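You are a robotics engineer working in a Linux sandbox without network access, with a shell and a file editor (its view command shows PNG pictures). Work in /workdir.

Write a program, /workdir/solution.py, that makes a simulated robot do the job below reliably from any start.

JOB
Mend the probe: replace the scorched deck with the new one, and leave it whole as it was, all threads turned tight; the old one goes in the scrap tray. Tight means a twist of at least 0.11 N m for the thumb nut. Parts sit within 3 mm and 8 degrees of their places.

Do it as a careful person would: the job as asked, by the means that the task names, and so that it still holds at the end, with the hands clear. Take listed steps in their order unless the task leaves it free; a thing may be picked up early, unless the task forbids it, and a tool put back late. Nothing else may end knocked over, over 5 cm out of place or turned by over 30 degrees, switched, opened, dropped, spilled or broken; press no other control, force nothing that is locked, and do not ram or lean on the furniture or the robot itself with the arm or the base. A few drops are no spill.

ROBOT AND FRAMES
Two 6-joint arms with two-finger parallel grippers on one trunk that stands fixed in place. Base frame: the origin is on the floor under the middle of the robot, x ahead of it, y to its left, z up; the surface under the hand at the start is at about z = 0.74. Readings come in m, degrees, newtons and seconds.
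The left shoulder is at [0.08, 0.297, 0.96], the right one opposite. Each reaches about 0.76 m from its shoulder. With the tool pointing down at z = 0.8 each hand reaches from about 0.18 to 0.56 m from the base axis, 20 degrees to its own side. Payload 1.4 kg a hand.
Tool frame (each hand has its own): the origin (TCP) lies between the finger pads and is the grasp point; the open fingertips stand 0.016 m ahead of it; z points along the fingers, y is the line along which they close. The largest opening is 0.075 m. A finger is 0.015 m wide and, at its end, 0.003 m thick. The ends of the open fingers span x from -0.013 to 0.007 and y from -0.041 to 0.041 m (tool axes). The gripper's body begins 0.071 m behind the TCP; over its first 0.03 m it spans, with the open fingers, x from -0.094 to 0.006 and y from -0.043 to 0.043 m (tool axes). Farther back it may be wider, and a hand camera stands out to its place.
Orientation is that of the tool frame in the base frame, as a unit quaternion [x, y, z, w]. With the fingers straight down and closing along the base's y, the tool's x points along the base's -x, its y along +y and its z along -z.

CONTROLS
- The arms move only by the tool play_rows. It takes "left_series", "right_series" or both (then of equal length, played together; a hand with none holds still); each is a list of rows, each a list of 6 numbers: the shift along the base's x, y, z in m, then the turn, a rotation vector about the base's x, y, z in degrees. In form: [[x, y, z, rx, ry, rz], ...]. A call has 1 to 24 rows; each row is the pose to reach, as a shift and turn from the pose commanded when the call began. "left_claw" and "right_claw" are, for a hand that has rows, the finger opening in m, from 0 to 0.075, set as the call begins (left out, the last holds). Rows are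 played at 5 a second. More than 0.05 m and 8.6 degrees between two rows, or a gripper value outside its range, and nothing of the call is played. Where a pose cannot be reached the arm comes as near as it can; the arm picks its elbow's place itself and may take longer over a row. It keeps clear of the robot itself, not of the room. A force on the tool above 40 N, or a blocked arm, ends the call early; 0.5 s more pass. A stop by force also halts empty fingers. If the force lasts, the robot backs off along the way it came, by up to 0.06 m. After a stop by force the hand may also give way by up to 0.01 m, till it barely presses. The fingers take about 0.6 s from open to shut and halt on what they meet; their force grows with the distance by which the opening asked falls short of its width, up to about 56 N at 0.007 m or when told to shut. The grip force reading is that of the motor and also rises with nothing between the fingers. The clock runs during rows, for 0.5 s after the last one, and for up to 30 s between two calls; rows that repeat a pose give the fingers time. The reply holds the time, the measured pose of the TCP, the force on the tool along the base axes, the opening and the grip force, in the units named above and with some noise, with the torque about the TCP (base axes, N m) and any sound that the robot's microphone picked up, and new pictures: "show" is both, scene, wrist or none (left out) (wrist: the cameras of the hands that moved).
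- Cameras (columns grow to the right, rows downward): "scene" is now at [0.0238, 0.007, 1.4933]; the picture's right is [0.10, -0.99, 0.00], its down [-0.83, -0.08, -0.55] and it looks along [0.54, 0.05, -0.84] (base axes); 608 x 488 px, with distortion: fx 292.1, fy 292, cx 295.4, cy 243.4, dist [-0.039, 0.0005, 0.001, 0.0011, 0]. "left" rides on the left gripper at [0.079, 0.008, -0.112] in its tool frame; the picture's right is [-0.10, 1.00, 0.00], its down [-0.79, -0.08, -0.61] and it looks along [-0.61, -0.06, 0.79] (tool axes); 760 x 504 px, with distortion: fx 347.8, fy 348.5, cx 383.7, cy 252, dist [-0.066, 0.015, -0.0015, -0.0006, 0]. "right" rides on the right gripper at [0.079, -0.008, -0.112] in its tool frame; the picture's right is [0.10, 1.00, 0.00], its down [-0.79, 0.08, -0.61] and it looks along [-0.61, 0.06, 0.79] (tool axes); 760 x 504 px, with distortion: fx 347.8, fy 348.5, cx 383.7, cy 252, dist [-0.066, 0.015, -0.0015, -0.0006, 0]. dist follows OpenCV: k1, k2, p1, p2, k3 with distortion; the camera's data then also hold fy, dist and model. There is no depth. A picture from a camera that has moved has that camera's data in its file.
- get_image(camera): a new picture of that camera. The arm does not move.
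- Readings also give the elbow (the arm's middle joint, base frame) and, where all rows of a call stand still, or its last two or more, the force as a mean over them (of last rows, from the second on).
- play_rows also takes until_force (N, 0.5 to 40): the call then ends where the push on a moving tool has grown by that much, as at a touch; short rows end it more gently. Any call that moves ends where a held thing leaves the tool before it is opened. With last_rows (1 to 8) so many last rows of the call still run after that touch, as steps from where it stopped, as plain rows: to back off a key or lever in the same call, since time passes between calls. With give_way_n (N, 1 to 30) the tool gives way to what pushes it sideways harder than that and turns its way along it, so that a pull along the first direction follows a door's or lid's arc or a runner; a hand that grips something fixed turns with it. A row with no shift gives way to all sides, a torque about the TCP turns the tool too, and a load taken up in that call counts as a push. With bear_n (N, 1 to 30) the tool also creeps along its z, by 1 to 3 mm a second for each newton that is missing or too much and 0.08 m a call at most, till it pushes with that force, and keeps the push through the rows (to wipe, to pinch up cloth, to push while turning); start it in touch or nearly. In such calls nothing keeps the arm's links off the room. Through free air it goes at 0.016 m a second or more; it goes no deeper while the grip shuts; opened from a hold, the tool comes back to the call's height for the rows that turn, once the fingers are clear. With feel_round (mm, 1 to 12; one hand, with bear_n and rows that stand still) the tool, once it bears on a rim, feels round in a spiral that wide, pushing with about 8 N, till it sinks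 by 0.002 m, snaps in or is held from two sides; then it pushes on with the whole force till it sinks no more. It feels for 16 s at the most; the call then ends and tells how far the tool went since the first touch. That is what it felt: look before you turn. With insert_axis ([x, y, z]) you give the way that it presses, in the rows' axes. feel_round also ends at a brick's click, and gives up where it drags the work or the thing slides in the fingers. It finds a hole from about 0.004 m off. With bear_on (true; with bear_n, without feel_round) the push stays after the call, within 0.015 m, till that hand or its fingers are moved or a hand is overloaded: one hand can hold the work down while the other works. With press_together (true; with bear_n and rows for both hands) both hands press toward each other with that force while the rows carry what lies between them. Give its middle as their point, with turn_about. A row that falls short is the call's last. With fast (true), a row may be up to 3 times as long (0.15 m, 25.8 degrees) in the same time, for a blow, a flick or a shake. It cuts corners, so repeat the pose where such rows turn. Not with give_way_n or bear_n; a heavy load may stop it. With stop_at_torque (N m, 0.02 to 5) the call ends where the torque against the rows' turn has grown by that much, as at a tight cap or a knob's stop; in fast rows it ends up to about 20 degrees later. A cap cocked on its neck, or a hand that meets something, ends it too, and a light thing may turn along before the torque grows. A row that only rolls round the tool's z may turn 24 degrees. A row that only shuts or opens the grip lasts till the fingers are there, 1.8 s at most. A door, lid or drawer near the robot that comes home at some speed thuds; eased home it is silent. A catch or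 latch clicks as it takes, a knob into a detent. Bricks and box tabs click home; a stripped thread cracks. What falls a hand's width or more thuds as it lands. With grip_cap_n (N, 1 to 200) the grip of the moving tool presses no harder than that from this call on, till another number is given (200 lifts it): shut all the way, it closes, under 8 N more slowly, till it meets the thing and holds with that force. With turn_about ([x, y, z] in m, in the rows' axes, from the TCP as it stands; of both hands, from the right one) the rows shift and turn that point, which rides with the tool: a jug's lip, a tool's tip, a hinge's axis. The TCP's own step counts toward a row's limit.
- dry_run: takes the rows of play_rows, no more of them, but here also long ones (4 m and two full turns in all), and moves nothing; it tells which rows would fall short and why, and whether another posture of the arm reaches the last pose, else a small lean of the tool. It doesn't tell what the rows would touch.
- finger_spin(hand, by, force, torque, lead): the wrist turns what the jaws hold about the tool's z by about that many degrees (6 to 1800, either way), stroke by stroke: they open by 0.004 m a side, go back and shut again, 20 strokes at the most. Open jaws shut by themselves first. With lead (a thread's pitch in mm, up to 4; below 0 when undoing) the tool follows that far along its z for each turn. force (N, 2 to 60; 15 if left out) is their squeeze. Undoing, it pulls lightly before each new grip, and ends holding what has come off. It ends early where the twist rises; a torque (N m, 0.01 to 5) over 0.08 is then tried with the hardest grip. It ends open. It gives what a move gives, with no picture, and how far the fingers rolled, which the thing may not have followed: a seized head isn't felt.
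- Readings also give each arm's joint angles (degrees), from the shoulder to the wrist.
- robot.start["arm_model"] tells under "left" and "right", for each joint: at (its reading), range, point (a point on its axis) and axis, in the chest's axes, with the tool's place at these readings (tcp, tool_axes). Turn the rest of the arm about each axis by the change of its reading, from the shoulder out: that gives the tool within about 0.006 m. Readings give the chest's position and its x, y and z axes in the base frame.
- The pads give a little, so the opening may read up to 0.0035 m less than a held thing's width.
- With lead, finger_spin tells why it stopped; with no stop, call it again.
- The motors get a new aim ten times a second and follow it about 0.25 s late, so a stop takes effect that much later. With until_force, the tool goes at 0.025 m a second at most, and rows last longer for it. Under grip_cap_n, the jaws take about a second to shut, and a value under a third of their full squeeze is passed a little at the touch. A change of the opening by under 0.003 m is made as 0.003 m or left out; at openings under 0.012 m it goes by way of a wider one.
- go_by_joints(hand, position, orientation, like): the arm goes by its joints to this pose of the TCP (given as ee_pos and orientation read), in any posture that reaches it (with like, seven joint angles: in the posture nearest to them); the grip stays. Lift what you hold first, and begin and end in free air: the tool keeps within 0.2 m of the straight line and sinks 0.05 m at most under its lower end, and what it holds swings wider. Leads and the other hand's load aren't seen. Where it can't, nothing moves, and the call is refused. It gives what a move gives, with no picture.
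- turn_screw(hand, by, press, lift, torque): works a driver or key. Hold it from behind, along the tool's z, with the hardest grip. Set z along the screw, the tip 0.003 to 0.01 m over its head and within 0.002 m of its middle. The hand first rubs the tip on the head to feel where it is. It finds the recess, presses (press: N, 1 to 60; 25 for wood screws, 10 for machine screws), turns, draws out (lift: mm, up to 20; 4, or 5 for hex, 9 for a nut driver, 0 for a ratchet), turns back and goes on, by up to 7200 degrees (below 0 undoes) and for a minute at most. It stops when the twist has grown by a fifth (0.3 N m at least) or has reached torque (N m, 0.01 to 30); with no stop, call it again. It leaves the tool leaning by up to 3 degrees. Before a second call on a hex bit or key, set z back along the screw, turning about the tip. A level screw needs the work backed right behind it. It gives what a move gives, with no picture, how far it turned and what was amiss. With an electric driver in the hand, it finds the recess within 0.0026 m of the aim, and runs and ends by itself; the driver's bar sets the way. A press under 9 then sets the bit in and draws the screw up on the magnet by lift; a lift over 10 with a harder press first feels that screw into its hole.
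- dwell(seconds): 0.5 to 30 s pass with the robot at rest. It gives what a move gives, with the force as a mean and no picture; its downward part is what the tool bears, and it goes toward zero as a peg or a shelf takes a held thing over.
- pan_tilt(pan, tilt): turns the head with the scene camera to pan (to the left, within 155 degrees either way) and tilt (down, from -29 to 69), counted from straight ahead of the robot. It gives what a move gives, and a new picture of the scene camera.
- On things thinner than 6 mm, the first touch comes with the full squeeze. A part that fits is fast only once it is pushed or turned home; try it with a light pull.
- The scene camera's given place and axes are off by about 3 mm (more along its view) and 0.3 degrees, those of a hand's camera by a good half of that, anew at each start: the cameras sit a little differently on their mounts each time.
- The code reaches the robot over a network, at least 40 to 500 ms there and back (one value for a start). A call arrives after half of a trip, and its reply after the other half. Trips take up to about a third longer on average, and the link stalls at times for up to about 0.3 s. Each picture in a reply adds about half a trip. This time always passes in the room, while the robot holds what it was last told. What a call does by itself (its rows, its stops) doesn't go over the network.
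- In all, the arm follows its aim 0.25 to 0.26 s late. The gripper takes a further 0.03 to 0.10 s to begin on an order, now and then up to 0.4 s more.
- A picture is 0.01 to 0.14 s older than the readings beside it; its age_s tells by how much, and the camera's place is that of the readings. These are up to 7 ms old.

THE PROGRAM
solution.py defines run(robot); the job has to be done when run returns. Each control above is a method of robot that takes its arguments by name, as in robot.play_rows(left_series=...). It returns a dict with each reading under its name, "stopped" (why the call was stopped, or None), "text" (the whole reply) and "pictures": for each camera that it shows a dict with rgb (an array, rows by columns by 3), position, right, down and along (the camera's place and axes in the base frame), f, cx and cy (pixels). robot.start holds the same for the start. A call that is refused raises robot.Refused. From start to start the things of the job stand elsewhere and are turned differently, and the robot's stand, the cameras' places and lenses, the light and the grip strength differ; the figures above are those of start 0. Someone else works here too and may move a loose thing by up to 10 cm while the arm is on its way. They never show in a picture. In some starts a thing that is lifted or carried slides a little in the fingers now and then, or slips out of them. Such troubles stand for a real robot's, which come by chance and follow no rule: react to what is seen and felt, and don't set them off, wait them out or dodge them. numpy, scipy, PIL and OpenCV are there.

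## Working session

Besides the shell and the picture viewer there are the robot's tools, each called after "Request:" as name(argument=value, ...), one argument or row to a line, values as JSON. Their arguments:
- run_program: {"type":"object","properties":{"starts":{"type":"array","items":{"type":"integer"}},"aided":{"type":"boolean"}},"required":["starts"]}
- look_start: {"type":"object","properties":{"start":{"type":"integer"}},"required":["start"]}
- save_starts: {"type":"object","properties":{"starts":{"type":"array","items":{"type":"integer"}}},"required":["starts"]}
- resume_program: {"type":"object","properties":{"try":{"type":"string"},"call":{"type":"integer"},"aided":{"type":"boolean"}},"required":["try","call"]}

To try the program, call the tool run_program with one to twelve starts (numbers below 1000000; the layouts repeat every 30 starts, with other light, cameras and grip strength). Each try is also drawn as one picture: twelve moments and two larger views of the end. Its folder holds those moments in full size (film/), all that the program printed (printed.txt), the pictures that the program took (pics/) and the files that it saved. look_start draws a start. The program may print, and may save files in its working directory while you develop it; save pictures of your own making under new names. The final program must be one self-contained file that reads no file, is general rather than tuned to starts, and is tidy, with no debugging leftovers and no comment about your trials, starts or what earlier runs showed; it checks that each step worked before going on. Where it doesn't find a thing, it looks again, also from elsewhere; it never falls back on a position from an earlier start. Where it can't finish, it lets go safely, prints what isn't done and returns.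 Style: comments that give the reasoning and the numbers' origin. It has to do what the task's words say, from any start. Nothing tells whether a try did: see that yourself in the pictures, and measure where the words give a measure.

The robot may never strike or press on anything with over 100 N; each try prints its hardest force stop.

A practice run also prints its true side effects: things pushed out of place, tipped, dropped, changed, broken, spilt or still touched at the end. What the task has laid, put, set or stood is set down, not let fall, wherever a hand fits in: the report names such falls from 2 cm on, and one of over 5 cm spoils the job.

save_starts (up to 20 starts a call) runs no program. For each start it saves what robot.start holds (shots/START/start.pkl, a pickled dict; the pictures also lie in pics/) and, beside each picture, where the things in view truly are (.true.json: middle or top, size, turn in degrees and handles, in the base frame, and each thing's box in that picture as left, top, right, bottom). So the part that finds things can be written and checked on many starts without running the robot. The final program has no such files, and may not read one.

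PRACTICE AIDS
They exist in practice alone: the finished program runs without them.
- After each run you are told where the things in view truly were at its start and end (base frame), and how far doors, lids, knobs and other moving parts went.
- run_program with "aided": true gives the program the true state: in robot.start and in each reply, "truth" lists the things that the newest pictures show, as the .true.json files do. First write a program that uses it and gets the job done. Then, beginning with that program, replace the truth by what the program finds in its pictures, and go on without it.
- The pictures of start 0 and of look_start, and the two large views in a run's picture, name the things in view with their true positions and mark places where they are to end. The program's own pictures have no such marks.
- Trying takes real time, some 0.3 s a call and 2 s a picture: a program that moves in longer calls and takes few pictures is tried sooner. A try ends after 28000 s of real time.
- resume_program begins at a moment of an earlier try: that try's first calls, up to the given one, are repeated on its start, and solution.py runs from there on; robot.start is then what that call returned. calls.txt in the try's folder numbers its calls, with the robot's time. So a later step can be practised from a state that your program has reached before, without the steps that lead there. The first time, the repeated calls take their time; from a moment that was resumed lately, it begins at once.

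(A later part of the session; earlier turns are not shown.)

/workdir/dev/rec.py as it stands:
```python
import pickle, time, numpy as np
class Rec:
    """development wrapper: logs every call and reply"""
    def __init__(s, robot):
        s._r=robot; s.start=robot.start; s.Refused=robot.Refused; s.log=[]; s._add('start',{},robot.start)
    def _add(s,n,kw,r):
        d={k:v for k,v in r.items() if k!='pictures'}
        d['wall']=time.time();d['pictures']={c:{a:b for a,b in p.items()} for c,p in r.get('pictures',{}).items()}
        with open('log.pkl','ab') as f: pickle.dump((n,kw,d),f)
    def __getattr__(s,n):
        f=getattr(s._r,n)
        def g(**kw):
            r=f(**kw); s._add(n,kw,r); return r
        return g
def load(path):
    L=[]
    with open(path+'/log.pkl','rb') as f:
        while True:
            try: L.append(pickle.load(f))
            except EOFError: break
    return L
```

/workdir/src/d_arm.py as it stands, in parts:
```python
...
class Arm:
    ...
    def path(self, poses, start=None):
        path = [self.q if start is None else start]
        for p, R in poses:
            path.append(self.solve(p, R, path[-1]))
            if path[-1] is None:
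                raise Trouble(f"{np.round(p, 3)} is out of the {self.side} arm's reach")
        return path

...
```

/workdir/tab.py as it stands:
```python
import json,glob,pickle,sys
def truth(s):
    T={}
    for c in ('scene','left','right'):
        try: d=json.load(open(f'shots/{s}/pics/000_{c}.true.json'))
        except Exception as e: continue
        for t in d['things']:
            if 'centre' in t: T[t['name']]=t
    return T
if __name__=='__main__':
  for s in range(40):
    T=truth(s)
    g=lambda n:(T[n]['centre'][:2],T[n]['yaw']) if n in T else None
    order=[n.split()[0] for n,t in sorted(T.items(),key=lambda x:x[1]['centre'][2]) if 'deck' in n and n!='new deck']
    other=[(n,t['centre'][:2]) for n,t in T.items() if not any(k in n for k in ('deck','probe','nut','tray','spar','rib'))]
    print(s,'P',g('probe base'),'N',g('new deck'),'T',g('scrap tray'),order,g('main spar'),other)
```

```bash
cd /workdir && cat src/e_plan.py && cat src/f_job.py
```

```text
# ---------------------------------------------------------------------------------------------
# Choosing grips and places. Costs are in rough units of "one drawback": 90 degrees of swing of
# the hand from straight out, 20 degrees of pitch, or 0.2 m more to travel.
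# ---------------------------------------------------------------------------------------------

SWINGS = (0, 20, -20, 45, -45, 70, -70, 95, -95)
PITCHES = (0, 15, 27, 37, 44, 49)  # beyond 50 degrees the camera would meet the table


def grip_point(part, p, R):
    """Where the TCP must be for the pads to meet the part, standing at p, just above the fingertips."""
    pad = MM * np.array([-4 * R[2, 0], 0, 11.5])
    lowest = (FINGER[2:5] * [1, 0, 1] @ R[2]).min()
    return np.r_[p[:2] - (R @ pad)[:2], p[2] + part.grip - lowest]


def hindrance(arm, part, p, swing, pitch, others, opening=None):
    """The cost of having the hand on a part at p, for a stretched arm and for things that stand close;
    infinite if the arm can't get there or would come within 8 mm of something on its way down."""
    R = orient(arm.bearing(p) + swing, pitch)
    tcp, opening = grip_point(part, p, R), opening or part.opening
    if apart(tcp, arm.shoulder) > 0.5 + 0.0045 * pitch:  # a bound on the reach that spares solving
        return np.inf

    def gap(points):
        return min([thing.gap(points).min() for thing in others if thing is not part], default=1)

    least = gap(hand_points(tcp, R, opening))
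    q = arm.solve(tcp, R) if least > 0.008 else None
    if q is None or q[2] < rad(18):
        return np.inf
    try:
        way = [arm.true_pose(q)[:2] for q in arm.column(tcp, R, TABLE + 0.17)[2::2]]
    except Trouble:
        return np.inf
    least = min([least] + [gap(hand_points(*pose, opening)) for pose in way])
    return np.inf if least < 0.008 else max(0.025 - least, 0) / 0.006 + max(55 - deg(q[2]), 0) / 25


# ---------------------------------------------------------------------------------------------
# The job
# ---------------------------------------------------------------------------------------------

STROKE = 108  # degrees to either side; the wrist rolls 118
NUT_GRIP = 0.1325  # the TCP over the probe's foot: fingertips 5 mm above the lid
LIFT = 0.105  # so high, the other hand's camera passes over the tray when that hand holds the base
TIGHT, TIGHTEN_TO = 0.11, 0.19  # N m; the readings scatter by 0.03, hence the margin


class Job:
    def __init__(self, robot):
        self.robot = robot
        self.arms = self.worker, self.helper = Arm(robot, "left"), Arm(robot, "right")
        # The lowest deck is taken with the hand leaning back, or the rod would meet the hand's body.
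        self.old = Part("scorched deck", GREEN, 25, 10, 18, 30, 2, 30, pitch=-12)
        self.new = Part("new deck", GREEN, 25, 10, 18, 30, 2, 30, pitch=-12)
        self.decks = [Part("camera deck", PURPLE, 25, 10, 18, 48, 2, 30),
                      Part("compass deck", BLUE, 25, 10, 18, 66, 2, 30),
                      Part("radio deck", YELLOW, 25, 10, 18, 84, 2, 30)]
        self.shell = Part("shell", None, 29, 72, 72, 30, 50, 15)
        self.lid = Part("lid", RED, 29, 10, 10, 102, 2.5, 30)
        self.nut = Part("nut", None, 11.7, 14, 14, 117, 1.5, 30)
        self.probe, self.tray = Probe([self.old, *self.decks], self.shell, self.lid, self.nut), Tray()
        self.stack, self.on_table = self.probe.stack, [self.probe, self.new, self.tray]
        self.table = self.key = None

    # ----- Seeing

    def others(self, thing=None):
        return [other for other in self.on_table if other is not thing and other.p is not None]

    def survey(self, things, pan=0):
        """With the hands out of the way, map the table and find these things by the scene camera."""
        for arm in self.arms:
            self.rest(arm)
        view = View(self.robot.pan_tilt(pan=pan, tilt=56)["pictures"]["scene"])
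        self.table, missing = Table(view), []
        for thing in things:
            fits = [Fit(view, thing.shape(marks=False), p, R, (5, 3, 0.3, 5), (4,))
                    for p, R in thing.candidates(view, AHEAD, 0.55)[:8]
                    if -thing.radius - 0.04 < self.table.room(p) < 0.005
                    and all(apart(p, other.p) > 0.035 for other in self.others(thing))]
            fit = max(fits, key=lambda fit: fit.good, default=None)
            log("survey", thing.name, [(f.p[:2] * 1e3, round(f.good, 2)) for f in fits])
            if fit is None or fit.good < (0.35 if thing is self.tray else 0.55):
                missing.append(thing)
            else:
                thing.p, thing.R = at(fit.p), turned(yaw_of(fit.R)) if thing is self.tray else thing.R
        return missing

    def locate(self, arm, view, thing, reach=0.035, floor=0.0, learn=True):
        """Find a thing that stands within reach of where it was, in a view of the hand's camera."""
        for other in self.others(thing):
            if other is not self.tray and other is not self.shell:
                view.block(other.hull())
        doubt = arm.doubt(thing.p)
        doubt = (*doubt[:3], 5) if thing is self.tray else doubt
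        fit = max((Fit(view, thing.shape(marks=False), p, R, doubt)
                   for p, R in thing.candidates(view, thing.p, reach, floor)[:2 + 2 * (reach > 0.05)]),
                  key=lambda fit: fit.good * fit.edges.share ** 0.5, default=None)
        note(view, fit, "locate " + thing.name, thing.p)
        if fit is None or fit.good < (0.4 if thing is self.tray else 0.55):
            raise Trouble(f"the {thing.name} is not where it stood")
        if thing.keyed:
            R = fit.R @ turned(key_yaw(view, fit.p, fit.R, thing.hue))
            fit = Fit(view, thing.shape(), fit.p, R, (1, 1, doubt[2], 3), (3,))
        if learn and thing is not self.tray:
            arm.learn(view, fit, thing, floor)
        thing.p = fit.p
        if thing.keyed or thing is self.tray:
            thing.R = turned(yaw_of(fit.R))
        return fit

    def search(self, thing):
        """Look for a thing that has been moved or dropped: with each hand from several sides, and in
        between with the scene camera."""
        for swing, pan in ((0, 0), (60, 20), (-60, -20)):
            if thing.hue is not None and thing.p is None and self.survey([thing], pan):
                continue
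            for arm in sorted(self.arms, key=lambda arm: apart(thing.p, arm.shoulder)):
                # From 0.15 m before it and 0.19 m up, the picture takes in 0.13 m all round it.
                yaw = arm.bearing(thing.p) + swing
                p = at(thing.p - turned(yaw) @ [0.15, 0, 0], 0.19)
                R = orient(yaw, np.clip(300 * (apart(p, arm.shoulder) - 0.38), 0, 40))
                if arm.held is None and arm.solve(p, R) is not None:
                    try:
                        self.locate(arm, self.travel(arm, p, R, opening=0.075, look=True), thing, 0.14, learn=False)
                        return
                    except Trouble:
                        break
            if thing.hue is not None and not self.survey([thing], pan):
                return
        raise Trouble(f"the {thing.name} is nowhere to be seen standing on the table")

    def see_probe(self, arm, view):
        """A close look past what the hand holds; returns how far the probe is off the table."""
        fit = Fit(view, self.probe.shape(), self.probe.p, np.eye(3), (3, 1.5, 0.3, 1))
        note(view, fit, "probe", self.probe.p)
        if fit.good < 0.4:
            raise Trouble("the probe is not where it stood")
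        self.probe.p = at(fit.p)
        return fit.p[2] - TABLE

    def see_held(self, arm, view):
        """Find the held part in the fingers, in which it may have slid."""
        part = arm.held
        p, R = arm.p + arm.R @ arm.in_hand[0], arm.R @ arm.in_hand[1]
        fit = Fit(view, part.shape(), p, R, (2, 2, 1, 2))
        if fit.good < 0.6:
            fit = max(fit, Fit(view, part.shape(), p, R, (6, 6, 8, 8), (22, 10, 4)), key=lambda fit: fit.good)
        note(view, fit, "held " + part.name, p)
        if fit.good < 0.4 or arm.opening < part.width - 0.005:
            raise Trouble(f"the {part.name} is not in the fingers")
        part.p, part.R = fit.p, fit.R
        arm.in_hand = arm.R.T @ (fit.p - arm.p), arm.R.T @ fit.R
        if part is not self.shell:
            view.block(part.hull())

    def see_nut(self, arm, view, height=0.0):
        """Find the probe under the open hand; returns by how much the nut stands above the lid."""
        probe = Fit(view, self.probe.shape(), self.probe.p, np.eye(3), (3, 4, 1.5, 1), (16, 6))
        note(view, probe, "lid", self.probe.p)
        if probe.good < 0.5:
            raise Trouble("the probe is not where it stood")
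        if not height:
            arm.watched = None
            arm.learn(view, probe, self.probe)
        self.probe.p = probe.p if height else at(probe.p)
        nut = Fit(view, Shape().ring(11.7, 126).ring(2.8, 126), probe.p + 0.0025 * UP, probe.R,
                  (0.3, 3, 0.01, 0.01), (8, 3))
        note(view, nut, "nut", probe.p)
        if nut.good < 0.5:
            raise Trouble("the nut is not on the rod")
        return (nut.p - probe.p) @ probe.R[:, 2]

    # ----- Moving, gripping and setting down

    def travel_height(self, arm):
        """Of the TCP, for all that hangs from it to pass 20 mm over the probe; or, for the probe itself,
        over the tray and what lies about."""
        hang = 0.017 if arm.held is None else max(0.017, arm.p[2] - (arm.p + arm.R @ arm.in_hand[0])[2] + 0.005)
        return TABLE + hang + (0.045 if arm.held is self.probe else self.probe.top + 0.02)

    def travel(self, arm, p, R, **options):
        for other in self.arms:
            if other is not arm and other.held is None:
                self.rest(other)
        return arm.travel(p, R, self.travel_height(arm), **options)

    def rest(self, arm):
        """Out to the side, where the arm hides nothing and is not in the other's way."""
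        R = orient(40 * arm.outward)
        p = at(np.r_[arm.shoulder, 0] - 0.25 * R[:, 0], 0.24)
        if norm(arm.p - p) > 0.03:
            arm.travel(p, R, self.travel_height(arm))

    @staticmethod
    def tool_pose(arm, p, heading):
        """The tool's pose, at this heading, that holds its part upright at p."""
        R = turned(heading - heading_of(arm.in_hand[1].T)) @ arm.in_hand[1].T
        return p - R @ arm.in_hand[0], R

    def close_on(self, arm, part, R, look):
        """Come down on a part, looking again on the way, for it may be moved at any time; then grip it."""
        for above in (0.02, 0.0, 0.0):
            p = grip_point(part, part.p, R)
            if above:
                view = arm.go(p + above * UP, R, look=True)
            else:
                arm.settle(p, R, 0.0015)
                view = arm.hold(look=True)
            look(view)
            if not above and norm(grip_point(part, part.p, R) - arm.p) < 0.0028:
                break
        arm.in_hand = arm.R.T @ (part.p - arm.p), arm.R.T @ part.R
        view = arm.relax(5, opening=0.0, squeeze=part.squeeze, look=True)
        log("   shut", part.name, (grip_point(part, part.p, R) - arm.p) * 1e3, arm.opening)
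        arm.watched = None
        if abs(arm.opening - part.width + 0.001) > 0.003:  # the pads give by about a millimetre
            arm.relax(3, opening=part.opening)
            raise Trouble(f"the fingers missed the {part.name}")
        arm.held = part
        self.see_held(arm, view)

    def pick(self, arm, part, swing, pitch):
        log("PICK", part.name, arm.side, swing, pitch, part.p * 1e3)
        R = orient(arm.bearing(part.p) + swing, pitch)
        view = self.travel(arm, grip_point(part, part.p, R) + 0.05 * UP, R, opening=part.opening, look=True)
        self.locate(arm, view, part)
        self.close_on(arm, part, R, lambda view: self.locate(arm, view, part, 0.012))
        self.on_table.remove(part)

    def release(self, arm, opening=None):
        part = arm.held
        part.p, part.R = arm.p + arm.R @ arm.in_hand[0], turned(yaw_of(arm.R @ arm.in_hand[1]))
        arm.relax(3, opening=opening or part.opening)
        arm.held = arm.watched = None

    def set_down(self, arm, p, heading, opening=None):
        """Stand the held part at p, which is just below it, and look that it stands."""
        part = arm.held
        tcp, R = self.tool_pose(arm, p, heading)
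        for depth in (0.004, 0.010, 0.016):
            arm.go(tcp - depth * UP, R, step=0.006)
            log("   down", (arm.p - tcp) * 1e3, arm.force)
            if arm.p[2] > tcp[2] - depth + 0.002:  # the arm stops short: the part stands
                break
        if arm.p[2] > tcp[2] + 0.008:
            raise Trouble(f"something lies where the {part.name} was to go")
        self.release(arm, opening)
        self.on_table.append(part)
        view = arm.play(arm.lead(arm.column(arm.p, arm.R, arm.p[2] + 0.035)), look=True)
        self.locate(arm, view, part, floor=p[2] - TABLE)

    def place(self, arm, p, swing):
        log("PLACE", arm.held.name, arm.side, swing, p * 1e3)
        heading = arm.bearing(p) + swing
        self.see_held(arm, self.travel(arm, *self.tool_pose(arm, p + 0.02 * UP, heading), look=True))
        self.set_down(arm, p, heading)

    # ----- Choosing

    def best_grip(self, part, p, yaw, goal):
        """The cheapest (cost, arm, swing, pitch) to take a part that stands so. goal(arm, pitch, twist) is
        the cost of what is to be done with it then; twist is the part's yaw from the hand's heading."""
        options = [(abs(swing) / 90 + abs(pitch) / 20 + (arm is self.helper)
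                    + goal(arm, pitch, wrap(yaw - arm.bearing(p) - swing)), arm, swing, pitch)
                   for arm in self.arms for swing in SWINGS for pitch in {part.pitch, *PITCHES}]

        def surcharge(arm, swing, pitch):
            tips = p + np.outer([1, -1], turned(arm.bearing(p) + swing)[:, 1]) * (part.radius + 0.03)
            cramped = np.sum(self.table.room(tips) < -0.005) * (part is not self.probe)
            return cramped + hindrance(arm, part, p, swing, pitch, self.others(part))

        return cheapest([option for option in options if option[0] < np.inf], surcharge)

    def probe_goal(self, part):
        def goal(arm, pitch, twist):
            known = part.keyed and self.key is not None
            swing = abs(wrap(self.key - twist - arm.bearing(self.probe.p))) if known else 0
            return swing / 45 if arm is self.worker and pitch == part.pitch and swing < 66 else np.inf
        return goal

    def tray_drop(self, arm, pitch):
        """The cheapest (cost, place in the tray's frame, swing) to stand the old deck in the tray."""
        def surcharge(offset, swing):
            p = at(self.tray.p + self.tray.R @ offset, self.tray.floor)
            return hindrance(arm, self.old, p, swing, pitch, self.others(self.old), self.old.width + 0.01)

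        return cheapest([(norm(offset) / 0.04 + abs(swing) / 90, offset, swing) for swing in SWINGS[:5]
                         for offset in MM * lattice([-26, -13, 0, 13, 26], [-11, 0, 11], [0])], surcharge)

    def tray_goal(self):
        drops = {(arm, pitch): self.tray_drop(arm, pitch) for arm in self.arms for pitch in (self.old.pitch, *PITCHES)}
        return lambda arm, pitch, twist: drops[arm, pitch][0] if drops[arm, pitch] else np.inf

    @staticmethod
    def held_as(arm):
        """The pitch of the hand, and the part's twist in it, when the held part is upright."""
        R = arm.in_hand[1].T
        return deg(np.arctan2(-R[2, 0], -R[2, 2])), wrap(-heading_of(R))

    def free_spots(self, part, gap):
        """Where the part would stand on bare table, this far from everything else."""
        spots = self.table.spots(part.radius + 0.008)
        for other in self.others(part):
            spots = spots[other.gap(spots) > part.radius + gap + 0.03 * (other is self.probe)]
        return spots

    def park(self, arm, goal):
        """Stand the held part near the probe, so that it can be taken from there for its goal."""
        part, (pitch, twist) = arm.held, self.held_as(arm)
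        spots = self.free_spots(part, 0.022)
        spots = spots[(apart(spots, arm.shoulder) > 0.19) & (apart(spots, self.worker.shoulder) < 0.47)]
        ways = {}

        def surcharge(p, swing):
            cost = hindrance(arm, part, p, swing, pitch, self.others(part))
            if cost < np.inf:
                ways[cost] = self.best_grip(part, p, arm.bearing(p) + swing + twist, goal)
                cost += 0.3 * ways[cost][0] if ways[cost] else np.inf
            return cost

        best = cheapest([(apart(p, self.probe.p) / 0.2 + abs(swing) / 180 + max(0.05 - self.table.room(p), 0) / 0.04,
                          p, swing) for p in spots for swing in SWINGS], surcharge)
        if best is None:
            raise Trouble(f"there is no room on the table for the {part.name}")
        self.place(arm, *best[1:])
```

```bash
cd /workdir && cat dev/src_old/e_job.py && cat dev/dv.py && cat solution.py
```

```text
# ---------------------------------------------------------------------------------------------
# The job
# ---------------------------------------------------------------------------------------------

def log(*a):
    print(*a, flush=True)


class Job:
    def __init__(self, robot):
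        self.robot = robot
        self.arms = [Arm(robot, "left"), Arm(robot, "right")]
        self.old = Part("scorched deck", GREEN, 25, 10, 18, 30, 2, 30)
        self.new = Part("new deck", GREEN, 25, 10, 18, 30, 2, 30)
        self.decks = [Part("camera deck", PURPLE, 25, 10, 18, 48, 2, 30),
                      Part("compass deck", BLUE, 25, 10, 18, 66, 2, 30),
                      Part("radio deck", YELLOW, 25, 10, 18, 84, 2, 30)]
        self.shell = Part("shell", None, 29, 72, 72, 30, 50, 15)
        self.lid = Part("lid", RED, 29, 10, 10, 102, 2.5, 30)
        self.nut = Part("nut", None, 11.7, 14, 14, 117, 1.5, 30)
        self.stack = [self.old, *self.decks, self.shell, self.lid, self.nut]
        self.base = self.key = None

    def stack_shape(self):
        shape = Shape().solid(29, 0, 30).ring(29, 0, DARK).flank(29, 0, 30, DARK)
        if self.lid in self.stack:
            return self.lid.draw(shape.solid(29, 30, 102), 102, marks=False)
        if self.shell in self.stack:
            return shape.solid(29, 30, 84).ring(25, 94).ring(6, 102).flank(2.5, 102, 120)
        for deck in self.stack:
            deck.draw(shape, deck.seat / MM, marks=False)
        return shape.ring(29, 30).flank(2.5, 30 + 18 * len(self.stack), 120)

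    def see_stack(self, arm, view, doubt=(3, 1.5, 0.3, 1)):
        fit = Fit(view, self.stack_shape(), self.base, np.eye(3), doubt)
        log("   stack", fit.p * 1e3, "tilt %.2f good %.2f share %.2f" % (tilt_of(fit.R), fit.good, fit.edges.share))
        if fit.good < 0.4:
            raise Trouble("the probe is not where it stood")
        self.base = at(fit.p)
        return fit

    def see_held(self, arm, view):
        part = arm.held
        p, R = arm.p + arm.R @ arm.in_hand[0], arm.R @ arm.in_hand[1]
        fit = Fit(view, part.shape, p, R, (2, 2, 1, 2))
        log("   held", (fit.p - p) * 1e3, deg(rotvec(fit.R @ R.T)), "good %.2f" % fit.good)
        if fit.good < 0.4:
            raise Trouble(f"the {part.name} is not in the fingers")
        part.p, part.R = fit.p, fit.R
        arm.in_hand = arm.R.T @ (fit.p - arm.p), arm.R.T @ fit.R
        if part is not self.shell:
            view.block(part.hull())

    def see_part(self, arm, view, part, height=0.0):
        found = find_discs(view, part.p, 0.02, part.radius, height + part.face, part.hue)
        if not found:
            raise Trouble(f"the {part.name} is not in sight")
        fit = Fit(view, part.draw(Shape(), marks=not part.keyed), found[0][0] + height * UP, np.eye(3), (3, 2, 0.5, 1))
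        if part.keyed:
            R = fit.R @ turned(key_yaw(view, fit.p, fit.R, part.hue))
            fit = Fit(view, part.shape, fit.p, R, (1, 1, 0.5, 3), (3,))
        part.p, part.R = fit.p, turned(yaw_of(fit.R))
        log("  ", part.name, fit.p * 1e3, "yaw %.1f tilt %.1f good %.2f" % (yaw_of(fit.R), tilt_of(fit.R), fit.good))
        return fit

    @staticmethod
    def grip_point(part, R):
        """Where the TCP must be for the pads to meet the part's rim just above the fingertips."""
        pad = MM * np.array([-4 * R[2, 0], 0, 11.5])
        lowest = (FINGER[2:5] * [1, 0, 1] @ R[2]).min()
        return np.r_[part.p[:2] - (R @ pad)[:2], part.p[2] + part.grip - lowest]

    @staticmethod
    def tool_pose(arm, p, yaw):
        """The tool's pose that puts the held part upright at p, turned to this yaw."""
        R = turned(yaw) @ arm.in_hand[1].T
        return p - R @ arm.in_hand[0], R

    def safe_height(self, arm):
        hang = 0.016 if arm.held is None else max(0.016, arm.in_hand[0][2] + 0.005)
        return TABLE + 0.131 + 0.02 + hang

    def pick(self, arm, part, R):
        height = part.seat if part in self.stack else 0.0
        opening = min(2 * part.radius + 0.02, 0.075)
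        p = self.grip_point(part, R)
        view = arm.travel(np.r_[p[:2], max(p[2] + 0.04, TABLE + 0.15 * (height > 0))], R, self.safe_height(arm), opening=opening, look=True)
        self.see_part(arm, view, part, height)
        view = arm.go(self.grip_point(part, R) + 0.018 * UP, R, look=True)
        self.see_part(arm, view, part, height)
        p = self.grip_point(part, R)
        arm.settle(p, R, 0.0013)
        arm.in_hand = arm.R.T @ (part.p - arm.p), arm.R.T @ part.R
        view = arm.relax(5, opening=0.0, squeeze=part.squeeze, look=True)
        log("   shut", (p - arm.p) * 1e3, arm.opening)
        if abs(arm.opening - 2 * part.radius + 0.001) > 0.003:
            raise Trouble(f"the fingers missed the {part.name}")
        arm.held = part
        self.see_held(arm, view)

    def release(self, arm):
        arm.relax(3, opening=min(2 * arm.held.radius + 0.016, 0.075))
        arm.held = None

    def place(self, arm, xy, yaw, floor=0.0):
        part = arm.held
        p, R = self.tool_pose(arm, at(xy, floor), yaw)
        self.see_held(arm, arm.travel(p + 0.015 * UP, R, self.safe_height(arm), look=True))
        p, R = self.tool_pose(arm, at(xy, floor), yaw)
        arm.go(p - 0.003 * UP, R, step=0.006)
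        log("   down", (arm.p - p) * 1e3, arm.force)
        part.p = arm.p + arm.R @ arm.in_hand[0]
        self.release(arm)
        self.see_part(arm, arm.go(arm.p + 0.035 * UP, look=True), part, floor)

    def lower(self, arm, height, yaw, step=0.005):
        """Lower the held part down the probe's axis; by how much it stays above that height."""
        p, R = self.tool_pose(arm, at(self.base, height), yaw)
        arm.go(p, R, step=step)
        log("   lower %.0f yaw %.0f" % (height * 1e3, yaw), (arm.p - p) * 1e3, arm.force)
        return arm.p[2] - p[2]

    def put_on(self, arm, yaw):
        part = arm.held
        mouth = self.decks[-1].seat + self.decks[-1].face if part is self.shell else ROD_TOP
        p, R = self.tool_pose(arm, at(self.base, ROD_TOP + 0.02), yaw)
        view = arm.travel(p, R, self.safe_height(arm), look=True)
        for attempt in range(8):
            self.see_held(arm, view)
            self.see_stack(arm, view)
            for _ in range(3):
                p, R = self.tool_pose(arm, at(self.base, mouth + 0.003), yaw)
                arm.settle(p, R, 0.0008)
                view = arm.hold(look=True)
                self.see_held(arm, view)
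                self.see_stack(arm, view)
                log("   off", (part.p - at(self.base, mouth)) * 1e3)
                if norm((part.p - self.base)[:2]) < 0.001:
                    break
            if self.lower(arm, mouth - 0.007, yaw) < 0.003:
                break
            view = arm.go(p + 0.008 * UP, R, look=True)
        else:
            raise Trouble(f"the {part.name} does not go on")
        if part.keyed:
            for turn in (0, 4, -4, 8, -8):
                self.lower(arm, KEY_TOP + 0.003, yaw + turn, 0.008)
                if self.lower(arm, KEY_TOP - 0.007, yaw + turn) < 0.003:
                    yaw += turn
                    break
            else:
                raise Trouble(f"the {part.name} does not take the key rod")
        height = (arm.p + arm.R @ arm.in_hand[0])[2] - TABLE
        for level in np.linspace(height, part.seat - 0.003, int((height - part.seat) / 0.015) + 2)[1:]:
            short = self.lower(arm, level, yaw, 0.006)
            if short > 0.006:
                raise Trouble(f"the {part.name} sticks")
        part.p = arm.p + arm.R @ arm.in_hand[0]
        self.release(arm)
        self.stack.append(part)
        view = arm.go(np.r_[arm.p[:2], max(TABLE + 0.15, arm.p[2] + 0.03)], look=True)
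        self.see_part(arm, view, part, part.seat)
        self.see_stack(arm, view)
        if part.keyed:
            self.key = yaw_of(part.R)

    def nut_rise(self, arm, view):
        """Find the probe anew, and return by how much its nut stands above the lid."""
        probe = Fit(view, self.lid.draw(self.stack_shape(), 102, marks=False), self.base, np.eye(3), (3, 2, 0.5, 1))
        arm.watched = None
        arm.learn(view, probe, self.stack)
        self.base = at(probe.p)
        face = Shape().ring(11.7, 126, -RED).ring(2.8, 126, DARK)
        nut = Fit(view, face, probe.p + 0.0025 * UP, probe.R, (0.15, 3, 0.01, 0.01), (8, 3))
        rise = (nut.p - probe.p) @ probe.R[:, 2]
        log("   probe", probe.p * 1e3, "good %.2f nut %.2f rise %.2f" % (probe.good, nut.good, rise * 1e3), (nut.p - probe.p)[:2] * 1e3)
        return rise

    def swing(self, arm, p, start, end, press=0.0, per_row=24.0, lift=0.0):
        n = int(np.ceil(abs(end - start) / per_row))
        poses = [(p + lift * UP * min(1, (n - k) / 2), orient(start + (end - start) * k / n)) for k in range(n + 1)]
        path = arm.path(poses)[1:]
        return arm.lead(path[:1] * 2, press) + arm.lead(path, press), path[-1]
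"""dev helpers for main.py"""
import sys,pickle,numpy as np,cv2
sys.path.insert(0,'/workdir/dev')
import main as M
from main import *
from fit import tile
np.set_printoptions(precision=2,suppress=True,linewidth=180)
def views(run):
    out=[]
    with open('/workdir/runs/'+run+'/views.pkl','rb') as f:
        while True:
            try: d=pickle.load(f)
            except EOFError: return out
            v=View.__new__(View);v.__dict__.update(d['v']);v.img=v.rgb.astype(np.float32);v.blocked=v.mask.astype(np.float32);d['v']=v;out.append(d)
def draw(v,f,size=400,pad=12,tag=''):
    e=f.edges
    if e.count<12: return np.zeros((size,size,3),np.uint8)
    uv=e.uv;c=(uv.min(0)+uv.max(0))/2;h=(uv.max(0)-uv.min(0)).max()/2+pad;z=size/2/h
    A=np.array([[z,0,size/2-z*c[0]],[0,z,size/2-z*c[1]]]);im=cv2.warpAffine(np.clip((v.img/255)**.7*255,0,255).astype(np.uint8),A,(size,size),flags=cv2.INTER_CUBIC)
    for p,m in zip(uv,getattr(e,'met',np.zeros(len(uv)))): cv2.circle(im,tuple(np.round(A@np.r_[p,1]).astype(int).tolist()),1,(0,255,255) if m else (255,0,255),-1)
    cv2.putText(im,'%s %.2f'%(tag,f.good),(3,14),0,.5,(255,255,0),1);return im
from rec import Rec
class Robot(Rec):
    def __getattr__(s,n):
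        g=Rec.__getattr__(s,n)
        def h(**kw):
            r=g(**kw);s.calls=s.__dict__.get('calls',0)+1;s.last=r
            ex=[l[:150] for l in r.get('text','').split('\n') if l and not l.startswith(('left','right','chest','head','time_s'))]
            if ex and n=='play_rows' and any('picture' not in e.lower() for e in ex): print('   !!',ex)
            return r
        return h
def where(r,*names):
    T={t['name']:t for t in r.get('truth',[]) if 'centre' in t}
    return [(n,t['centre'],t['yaw'],t['tilt']) for n,t in T.items() if any(k in n for k in names)]
def dump(job,name,calls0=0):
    rb=job.robot;job.robot=None
    for a in job.arms: a.robot=None;a.reply={k:v for k,v in a.reply.items() if k!='pictures'}
    pickle.dump(job,open('/workdir/dev/st_'+name+'.pkl','wb'));job.robot=rb
    for a in job.arms: a.robot=rb
    print('## state',name,'at call',calls0+rb.calls,'t',rb.last.get('time_s'),flush=True)
def undump(robot,name):
    job=pickle.load(open('/workdir/dev/st_'+name+'.pkl','rb'));job.robot=robot
    for a in job.arms: a.robot=robot
    return job
import sys; sys.path.insert(0,'/workdir/dev')
from dv import *
M.log=lambda *a:None
def run(robot):
    robot=Robot(robot);J=Job(robot);A,B=J.arms
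    T={t['name']:t for t in robot.start['truth'] if 'centre' in t};T0=dict(T)
    def upd(tag):
        for t in robot.last.get('truth',[]):
            if 'centre' in t:
                n=t['name']
                if n in T and norm(np.array(t['centre'])-T[n]['centre'])>.01 and not (n=='new deck' and A.held): print(tag,'MOVED',n,T[n]['centre'],t['centre'],t['yaw'],t['tilt'],'t',robot.last['time_s'])
                T[n]=t
    B.travel(np.array([.25,-.4,1.0]),orient(-25),1.0);A.hold(3,opening=.075);A.find_own_camera()
    for cyc in range(3):
        for k in range(2):
            c=np.array(T['new deck']['centre']);R=orient(A.bearing(c))
            A.travel(at(c,.09),R,.9,opening=.07,look=True);upd('approach')
        J.new.p=at(T['new deck']['centre'])
        try: J.pick(A,J.new,R)
        except Trouble as e: print(e);upd('pick');continue
        home=J.new.p.copy();last=None
        for k in range(8):
            p=at(home,.07)+[0,0,0] if k%2==0 else at((.27,.33),.2)
            v=A.travel(p,orient(A.bearing(p)),.93 if k%2 else .8,look=True);upd('carry')
            t=T['new deck'];d=A.R.T@(np.array(t['centre'])-A.p)
            if last is None or norm(d-last)>.004 or t['tilt']>6 or abs(A.opening-.049)>.002: print(cyc,k,'t',robot.last['time_s'],d*1e3,t['tilt'],t['centre'],A.opening,robot.last.get('sound'))
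            last=d
            if A.opening<.04: break
        if A.opening<.04: A.held=None;continue
        J.place(A,home,yaw_of(A.R@A.in_hand[1])+A.bearing(home)-A.bearing(A.p));T['new deck']['centre']=home;upd('placed')
```

```bash
cd /workdir && ls runs | tr '\n' ' '; ls runs/018*; ls runs/017*; cat dev/rec.py; cat dev/tab.py; ls dev/t*.py
```

```text
002_start1 004_start0 005_start0 005_start1 006_start26 006_start28 007_start3 008_start26 009_start26 010_start4 010_start9 011_start26 012_start26 013_start26 014_start26 015_start26 016_start26 017_start26 018_start26 019_start26 020_start10 020_start11 020_start12 020_start14 020_start24 020_start25 020_start7 020_start8 calls.txt
film
film.png
h1.png
h2.png
h3.png
h4.png
log.pkl
pics
printed.txt
solution.py
t.png
calls.txt
film
film.png
log.pkl
pics
printed.txt
solution.py
import pickle, time, numpy as np
class Rec:
    """development wrapper: logs every call and reply"""
    def __init__(s, robot):
        s._r=robot; s.start=robot.start; s.Refused=robot.Refused; s.log=[]; s._add('start',{},robot.start)
    def _add(s,n,kw,r):
        d={k:v for k,v in r.items() if k!='pictures'}
        d['wall']=time.time();d['pictures']={c:{a:b for a,b in p.items()} for c,p in r.get('pictures',{}).items()}
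        with open('log.pkl','ab') as f: pickle.dump((n,kw,d),f)
    def __getattr__(s,n):
        f=getattr(s._r,n)
        def g(**kw):
            r=f(**kw); s._add(n,kw,r); return r
        return g
def load(path):
    L=[]
    with open(path+'/log.pkl','rb') as f:
        while True:
            try: L.append(pickle.load(f))
            except EOFError: break
    return L
dev/t1.py
dev/t2.py
dev/t3.py
dev/t4.py
dev/t5.py
dev/t6.pycat: dev/tab.py: No such file or directory
```

```bash
cd /workdir && for f in runs/018*/*.py runs/016*/*.py; do echo "=== $f"; cat $f; done 2>/dev/null | head -150; cat runs/018*/printed.txt | head -120
```

```text
=== runs/018_start26/solution.py
import sys; sys.path.insert(0,'/workdir/dev')
from dv import *
def run(robot):
    robot=Robot(robot);J=undump(robot,'26_near');A,B=J.arms;A.read(robot.start);B.read(robot.start)
    h=A.bearing(J.base);a=h+108
    def nutyaw(): return [(x[1],x[2],x[3]) for x in where(robot.last,'base','nut')]
    A.go(A.p+.001*UP,orient(a))
    A.relax(4,opening=0.,squeeze=200)
    off=A.R.T@(J.base-A.p)
    meet=np.array([.27,.2,.86])
    R=orient(A.bearing(meet)+100)
    A.travel(meet-R@off,R,.95)
    print(B.find_own_camera())
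    probe=A.p+A.R@off
    RB=orient(B.bearing(meet),80);goal=probe+.013*UP-RB@[-.002,0,.008]
    v=B.travel(goal-.06*RB[:,2],RB,.95,opening=.075,look=True)
    shape=Shape().solid(29,0,30).ring(29,0).ring(29,30).flank(29,0,30).solid(29,102,112).ring(29,102).ring(29,112).flank(29,102,112,RED).flank(29,30,102)
    tiles=[];Rp=np.eye(3)
    for back in (.03,.012,0,None):
        f=Fit(v,shape,probe,Rp,(8,8,2,1),(24,10,4));tiles.append(draw(v,f));print('probe',f.p*1e3,tilt_of(f.R),f.good,(f.p-probe)*1e3)
        cv2.imwrite('h%d.png'%len(tiles),v.img[...,::-1])
        probe,Rp=f.p,f.R
        if back is None: break
        Rt=rot(np.cross(UP,Rp[:,2]))@RB
        goal=probe+.013*Rp[:,2]-Rt@[-.002,0,.008]
        v=B.go(goal-back*Rt[:,2],Rt,step=.01,look=True);print('miss',(goal-back*Rt[:,2]-B.p)*1e3)
    cv2.imwrite('t.png',np.hstack(tiles)[...,::-1])
    B.relax(6,opening=0.,squeeze=200);print('B',B.opening,B.force,B.torque);A.read(robot.last);print('A',A.force,A.torque)
    robot.get_image(camera='scene')
    dump(J,'26_air',387)
    y=yaw_of(A.R)-180;p=A.p.copy();y0=y
    for i in range(24):
        aims,end=J.swing(A,p,y,y-8,0,8);y-=8
        A.play(aims[1:]+aims[-1:]*2,look=True);print('turn',round(y-y0),'tool %.1f'%wrap(yaw_of(A.R)-180-y0),[x[1] for x in nutyaw()],A.force,A.torque,'lag5 %.2f'%deg(A.aim[5]-A.q[5]),(A.p-p)*1e3,robot.last['right_ft_torque'],robot.last.get('sound'))
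=== runs/016_start26/solution.py
import sys; sys.path.insert(0,'/workdir/dev')
from dv import *
def run(robot):
    robot=Robot(robot);J=undump(robot,'26_nut');A=J.arms[0];A.read(robot.start)
    def w(): print('      ',where(robot.last,'base','nut'),A.force,A.torque,'t',robot.last['time_s'])
    h=A.bearing(J.base);a,b=h+108,h-108
    rise=J.nut_rise(A,A.go(at(J.base,.155),orient(a),opening=.042,look=True))
    A.settle(at(J.base,.1305+rise),orient(a));corr=np.zeros(3)
    for k in range(14):
        rise=J.nut_rise(A,A.hold(look=True)) if k==0 else rise
        if rise<.0007: break
        p=np.r_[J.base[:2],A.p[2]];aims,end=J.swing(A,p,a,b,8)
        A.play([A.aim,A.q]+aims+[aims[-1],end],opening=0.,squeeze=200,fast=True)
        p=at(J.base,.1305+max(rise-.0005,0));aims,end=J.swing(A,p+corr,b,a,lift=.003)
        rise=J.nut_rise(A,A.play([A.aim]+aims,opening=.042,fast=True,look=True));corr+=.4*(p-A.p);print(k,(p-A.p)*1e3);w()
    dump(J,'26_near',363)
    p=np.r_[J.base[:2],A.p[2]];A.relax(3,opening=0.);y=a
    def nutyaw(): return [x[2] for x in where(robot.last,'base','nut')]
    for i in range(20):
        aims,end=J.swing(A,p,y,y-10,12,5);y-=10
        A.play(aims[1:],look=True);print('turn',round(y-a),'tool %.1f'%wrap(yaw_of(A.R)-180-a),nutyaw(),A.force,A.torque,'lag5 %.2f'%deg(A.aim[5]-A.q[5]))
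    dump(J,'26_mid',363)
True
probe [257.74 216.7  865.27] 4.884839666443793 0.6803455723542117 [-7.7  10.71 13.33]
[ WARN:0@34.165] global loadsave.cpp:1063 imwrite_ Unsupported depth image for selected encoder is fallbacked to CV_8U.
miss [-0.47  0.55  0.73]
probe [258.51 218.02 865.2 ] 4.484321877030257 0.664488017429194 [ 0.77  1.32 -0.06]
miss [-0.99  1.49  0.7 ]
probe [259.2  217.09 864.18] 4.560215890644129 0.7182448036951501 [ 0.69 -0.93 -1.03]
miss [-0.26  0.92  0.27]
probe [259.08 216.56 863.75] 4.731932101340897 0.6666666666666666 [-0.12 -0.52 -0.43]
B 0.0571 [ 0.5 -0.6  0.4] [ 0.02  0.02 -0.02]
A [ 0.9 -1.4 -2.8] [-0.05 -0.07  0.04]
## state 26_air at call 400 t None
turn -8 tool -7.5 [-66.0, 41.0] [-1.4 -0.2 -1.3] [-0.04  0.04  0.09] lag5 -0.99 [ 0.48  0.83 -2.8 ] [-0.01, 0.03, -0.01] None
turn -16 tool -15.2 [-66.0, 34.0] [-0.7  0.6 -4.2] [-0.01  0.06  0.1 ] lag5 -1.03 [ 0.64  0.28 -5.65] [-0.07, 0.02, -0.07] None
turn -24 tool -22.6 [-66.0, 26.0] [-1.4 -0.5 -2.7] [0.02 0.03 0.15] lag5 -1.37 [ 0.75  0.57 -6.07] [-0.17, 0.02, -0.07] None
turn -32 tool -30.7 [-66.0, 18.0] [-0.9  0.  -4.1] [0.03 0.07 0.19] lag5 -1.27 [ 1.08  0.28 -6.24] [-0.11, -0.01, -0.08] None
turn -40 tool -38.5 [-66.0, 10.0] [ 0.1 -0.6 -3.8] [0.02 0.07 0.15] lag5 -1.34 [ 1.22  0.19 -6.07] [-0.14, -0.05, -0.1] None
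turn -48 tool -46.5 [-66.0, 2.0] [-1.8  0.3 -5. ] [0.04 0.02 0.15] lag5 -1.44 [ 1.25 -0.05 -5.93] [-0.18, 0.03, -0.06] None
turn -56 tool -54.2 [-66.0, -5.0] [-1.2 -0.2 -4.9] [0.03 0.03 0.15] lag5 -1.70 [ 1.39 -0.1  -5.81] [-0.15, 0.0, -0.12] None
turn -64 tool -62.2 [-66.0, -13.0] [-1.7  0.9 -4.2] [-0.01  0.04  0.2 ] lag5 -1.70 [ 1.52 -0.2  -5.78] [-0.13, -0.01, -0.13] None
turn -72 tool -69.9 [-66.0, -21.0] [-2.2 -0.1 -4.2] [-0.02  0.05  0.17] lag5 -1.93 [ 1.57 -0.36 -5.56] [-0.11, 0.01, -0.14] None
turn -80 tool -77.9 [-67.0, -29.0] [-1.5  0.1 -4.2] [-0.02 -0.01  0.22] lag5 -1.95 [ 2.3  -0.89 -5.56] [-0.11, 0.01, -0.14] None
turn -88 tool -85.7 [-67.0, -36.0] [-1.5  0.4 -4.2] [-0.01  0.    0.27] lag5 -2.07 [ 2.45 -1.13 -5.71] [-0.1, 0.05, -0.2] None
turn -96 tool -93.6 [-67.0, -44.0] [-1.2 -1.2 -4.3] [0.08 0.03 0.26] lag5 -2.10 [ 2.45 -1.27 -5.36] [-0.18, 0.06, -0.22] None
turn -104 tool -101.5 [-67.0, -51.0] [-0.1  0.  -3.5] [ 0.03 -0.02  0.22] lag5 -2.21 [ 2.29 -1.33 -5.26] [-0.14, 0.05, -0.21] None
turn -112 tool -109.5 [-67.0, -53.0] [ 2.3 -0.6 -2.5] [-0.09  0.06  0.25] lag5 -2.34 [ 2.55 -1.88 -4.97] [0.07, -0.07, -0.16] None
turn -120 tool -117.6 [-67.0, -54.0] [ 1.2 -0.8 -2.6] [-0.1  -0.01  0.29] lag5 -2.22 [ 2.27 -1.99 -4.6 ] [0.03, -0.05, -0.19] None
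turn -128 tool -125.2 [-67.0, -61.0] [ 1.2 -1.1 -1.8] [-0.08  0.02  0.32] lag5 -2.60 [ 3.19 -2.43 -4.69] [0.03, -0.03, -0.27] None
turn -136 tool -133.0 [-67.0, -68.0] [ 2.  -1.8 -1.6] [-0.14  0.05  0.35] lag5 -2.74 [ 3.23 -2.68 -4.49] [0.16, -0.09, -0.26] None
turn -144 tool -140.9 [-68.0, -75.0] [ 0.4 -1.  -2.7] [-0.02 -0.12  0.44] lag5 -2.77 [ 2.92 -2.29 -4.08] [-0.12, 0.05, -0.4] None
turn -152 tool -148.8 [-68.0, -80.0] [ 2.8 -0.6 -1.7] [-0.06 -0.06  0.32] lag5 -2.79 [ 3.19 -2.45 -4.09] [0.04, 0.0, -0.32] None
turn -160 tool -158.0 [-68.0, -80.0] [ 1.9 -1.1 -1.9] [-0.04  0.01  0.23] lag5 -1.83 [ 2.96 -2.08 -4.05] [0.01, -0.12, -0.23] None
turn -168 tool -166.8 [-67.0, -80.0] [ 2.2 -2.  -2.5] [-0.06  0.05  0.2 ] lag5 -1.26 [ 2.53 -2.74 -3.94] [0.0, -0.15, -0.18] None
turn -176 tool -173.4 [-67.0, -81.0] [ 2.3 -1.6 -2.7] [-0.01 -0.04  0.3 ] lag5 -2.56 [ 2.43 -2.79 -3.83] [-0.01, -0.02, -0.24] None
turn -184 tool 177.7 [-67.0, -81.0] [ 1.6 -0.4 -2. ] [-0.01 -0.03  0.27] lag5 -1.75 [ 1.98 -2.26 -4.  ] [-0.05, -0.09, -0.19] None
turn -192 tool 169.8 [-67.0, -82.0] [ 1.6 -0.5 -1.6] [-0.09 -0.03  0.23] lag5 -1.83 [ 2.05 -2.43 -3.92] [0.06, -0.11, -0.23] None
```

```bash
cd /workdir && rm src/e_job.py && ls . shots | head -80 && cat tab.py 2>/dev/null; python3 - <<'E'
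import pickle,numpy as np,sys
sys.path.insert(0,'dev')
s=pickle.load(open('shots/0/start.pkl','rb'))
m=s['arm_model']['left']
for k in m: print(k,np.round(np.array(m[k]),3).tolist())
from rec import load
L=load('runs/018_start26')
for n,kw,d in L[:18]: print(n,d.get('time_s'),d['left_opening'],d['right_opening'],d['left_grasp_force'])
E
```

```text
.:
build.sh
dev
mont.py
pics
runs
shots
solution.py
src
start0
tab.py

shots:
0
1
10
11
12
13
14
15
16
17
18
19
2
20
21
22
23
24
25
26
27
28
29
3
30
31
32
33
34
35
36
37
38
39
4
5
6
7
8
9
import json,glob,pickle,sys
def truth(s):
    T={}
    for c in ('scene','left','right'):
        try: d=json.load(open(f'shots/{s}/pics/000_{c}.true.json'))
        except Exception as e: continue
        for t in d['things']:
            if 'centre' in t: T[t['name']]=t
    return T
if __name__=='__main__':
  for s in range(40):
    T=truth(s)
    g=lambda n:(T[n]['centre'][:2],T[n]['yaw']) if n in T else None
    order=[n.split()[0] for n,t in sorted(T.items(),key=lambda x:x[1]['centre'][2]) if 'deck' in n and n!='new deck']
    other=[(n,t['centre'][:2]) for n,t in T.items() if not any(k in n for k in ('deck','probe','nut','tray','spar','rib'))]
    print(s,'P',g('probe base'),'N',g('new deck'),'T',g('scrap tray'),order,g('main spar'),other)
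at [8.91, 3.49, 0.01, 99.1, 76.96, 89.21, 8.8]
range [[-148.0, 173.0], [-88.0, 118.0], [0.0, 0.0], [2.0, 175.0], [-88.0, 88.0], [2.0, 178.0], [-118.0, 118.0]]
point [[0.06, 0.3, -0.041], [0.08, 0.297, 0.0], [0.08, 0.297, 0.0], [0.096, 0.294, 0.264], [0.345, 0.255, 0.269], [0.384, 0.249, 0.195], [0.346, 0.255, 0.159]]
axis [[0.0, 0.0, -1.0], [0.155, 0.988, 0.0], [0.0, 0.0, 0.0], [0.155, 0.988, 0.0], [0.155, 0.988, 0.0], [0.988, -0.155, 0.008], [-0.006, 0.015, 1.0]]Traceback (most recent call last):
    return bound(*args, **kwds)
numpy._core._exceptions._UFuncOutputCastingError: Cannot cast ufunc 'multiply' output from dtype('float64') to dtype('bool') with casting rule 'same_kind'

During handling of the above exception, another exception occurred:

Traceback (most recent call last):
  File "<stdin>", line 5, in <module>
numpy._core._exceptions._UFuncOutputCastingError: Cannot cast ufunc 'multiply' output from dtype('float64') to dtype('bool') with casting rule 'same_kind'
```

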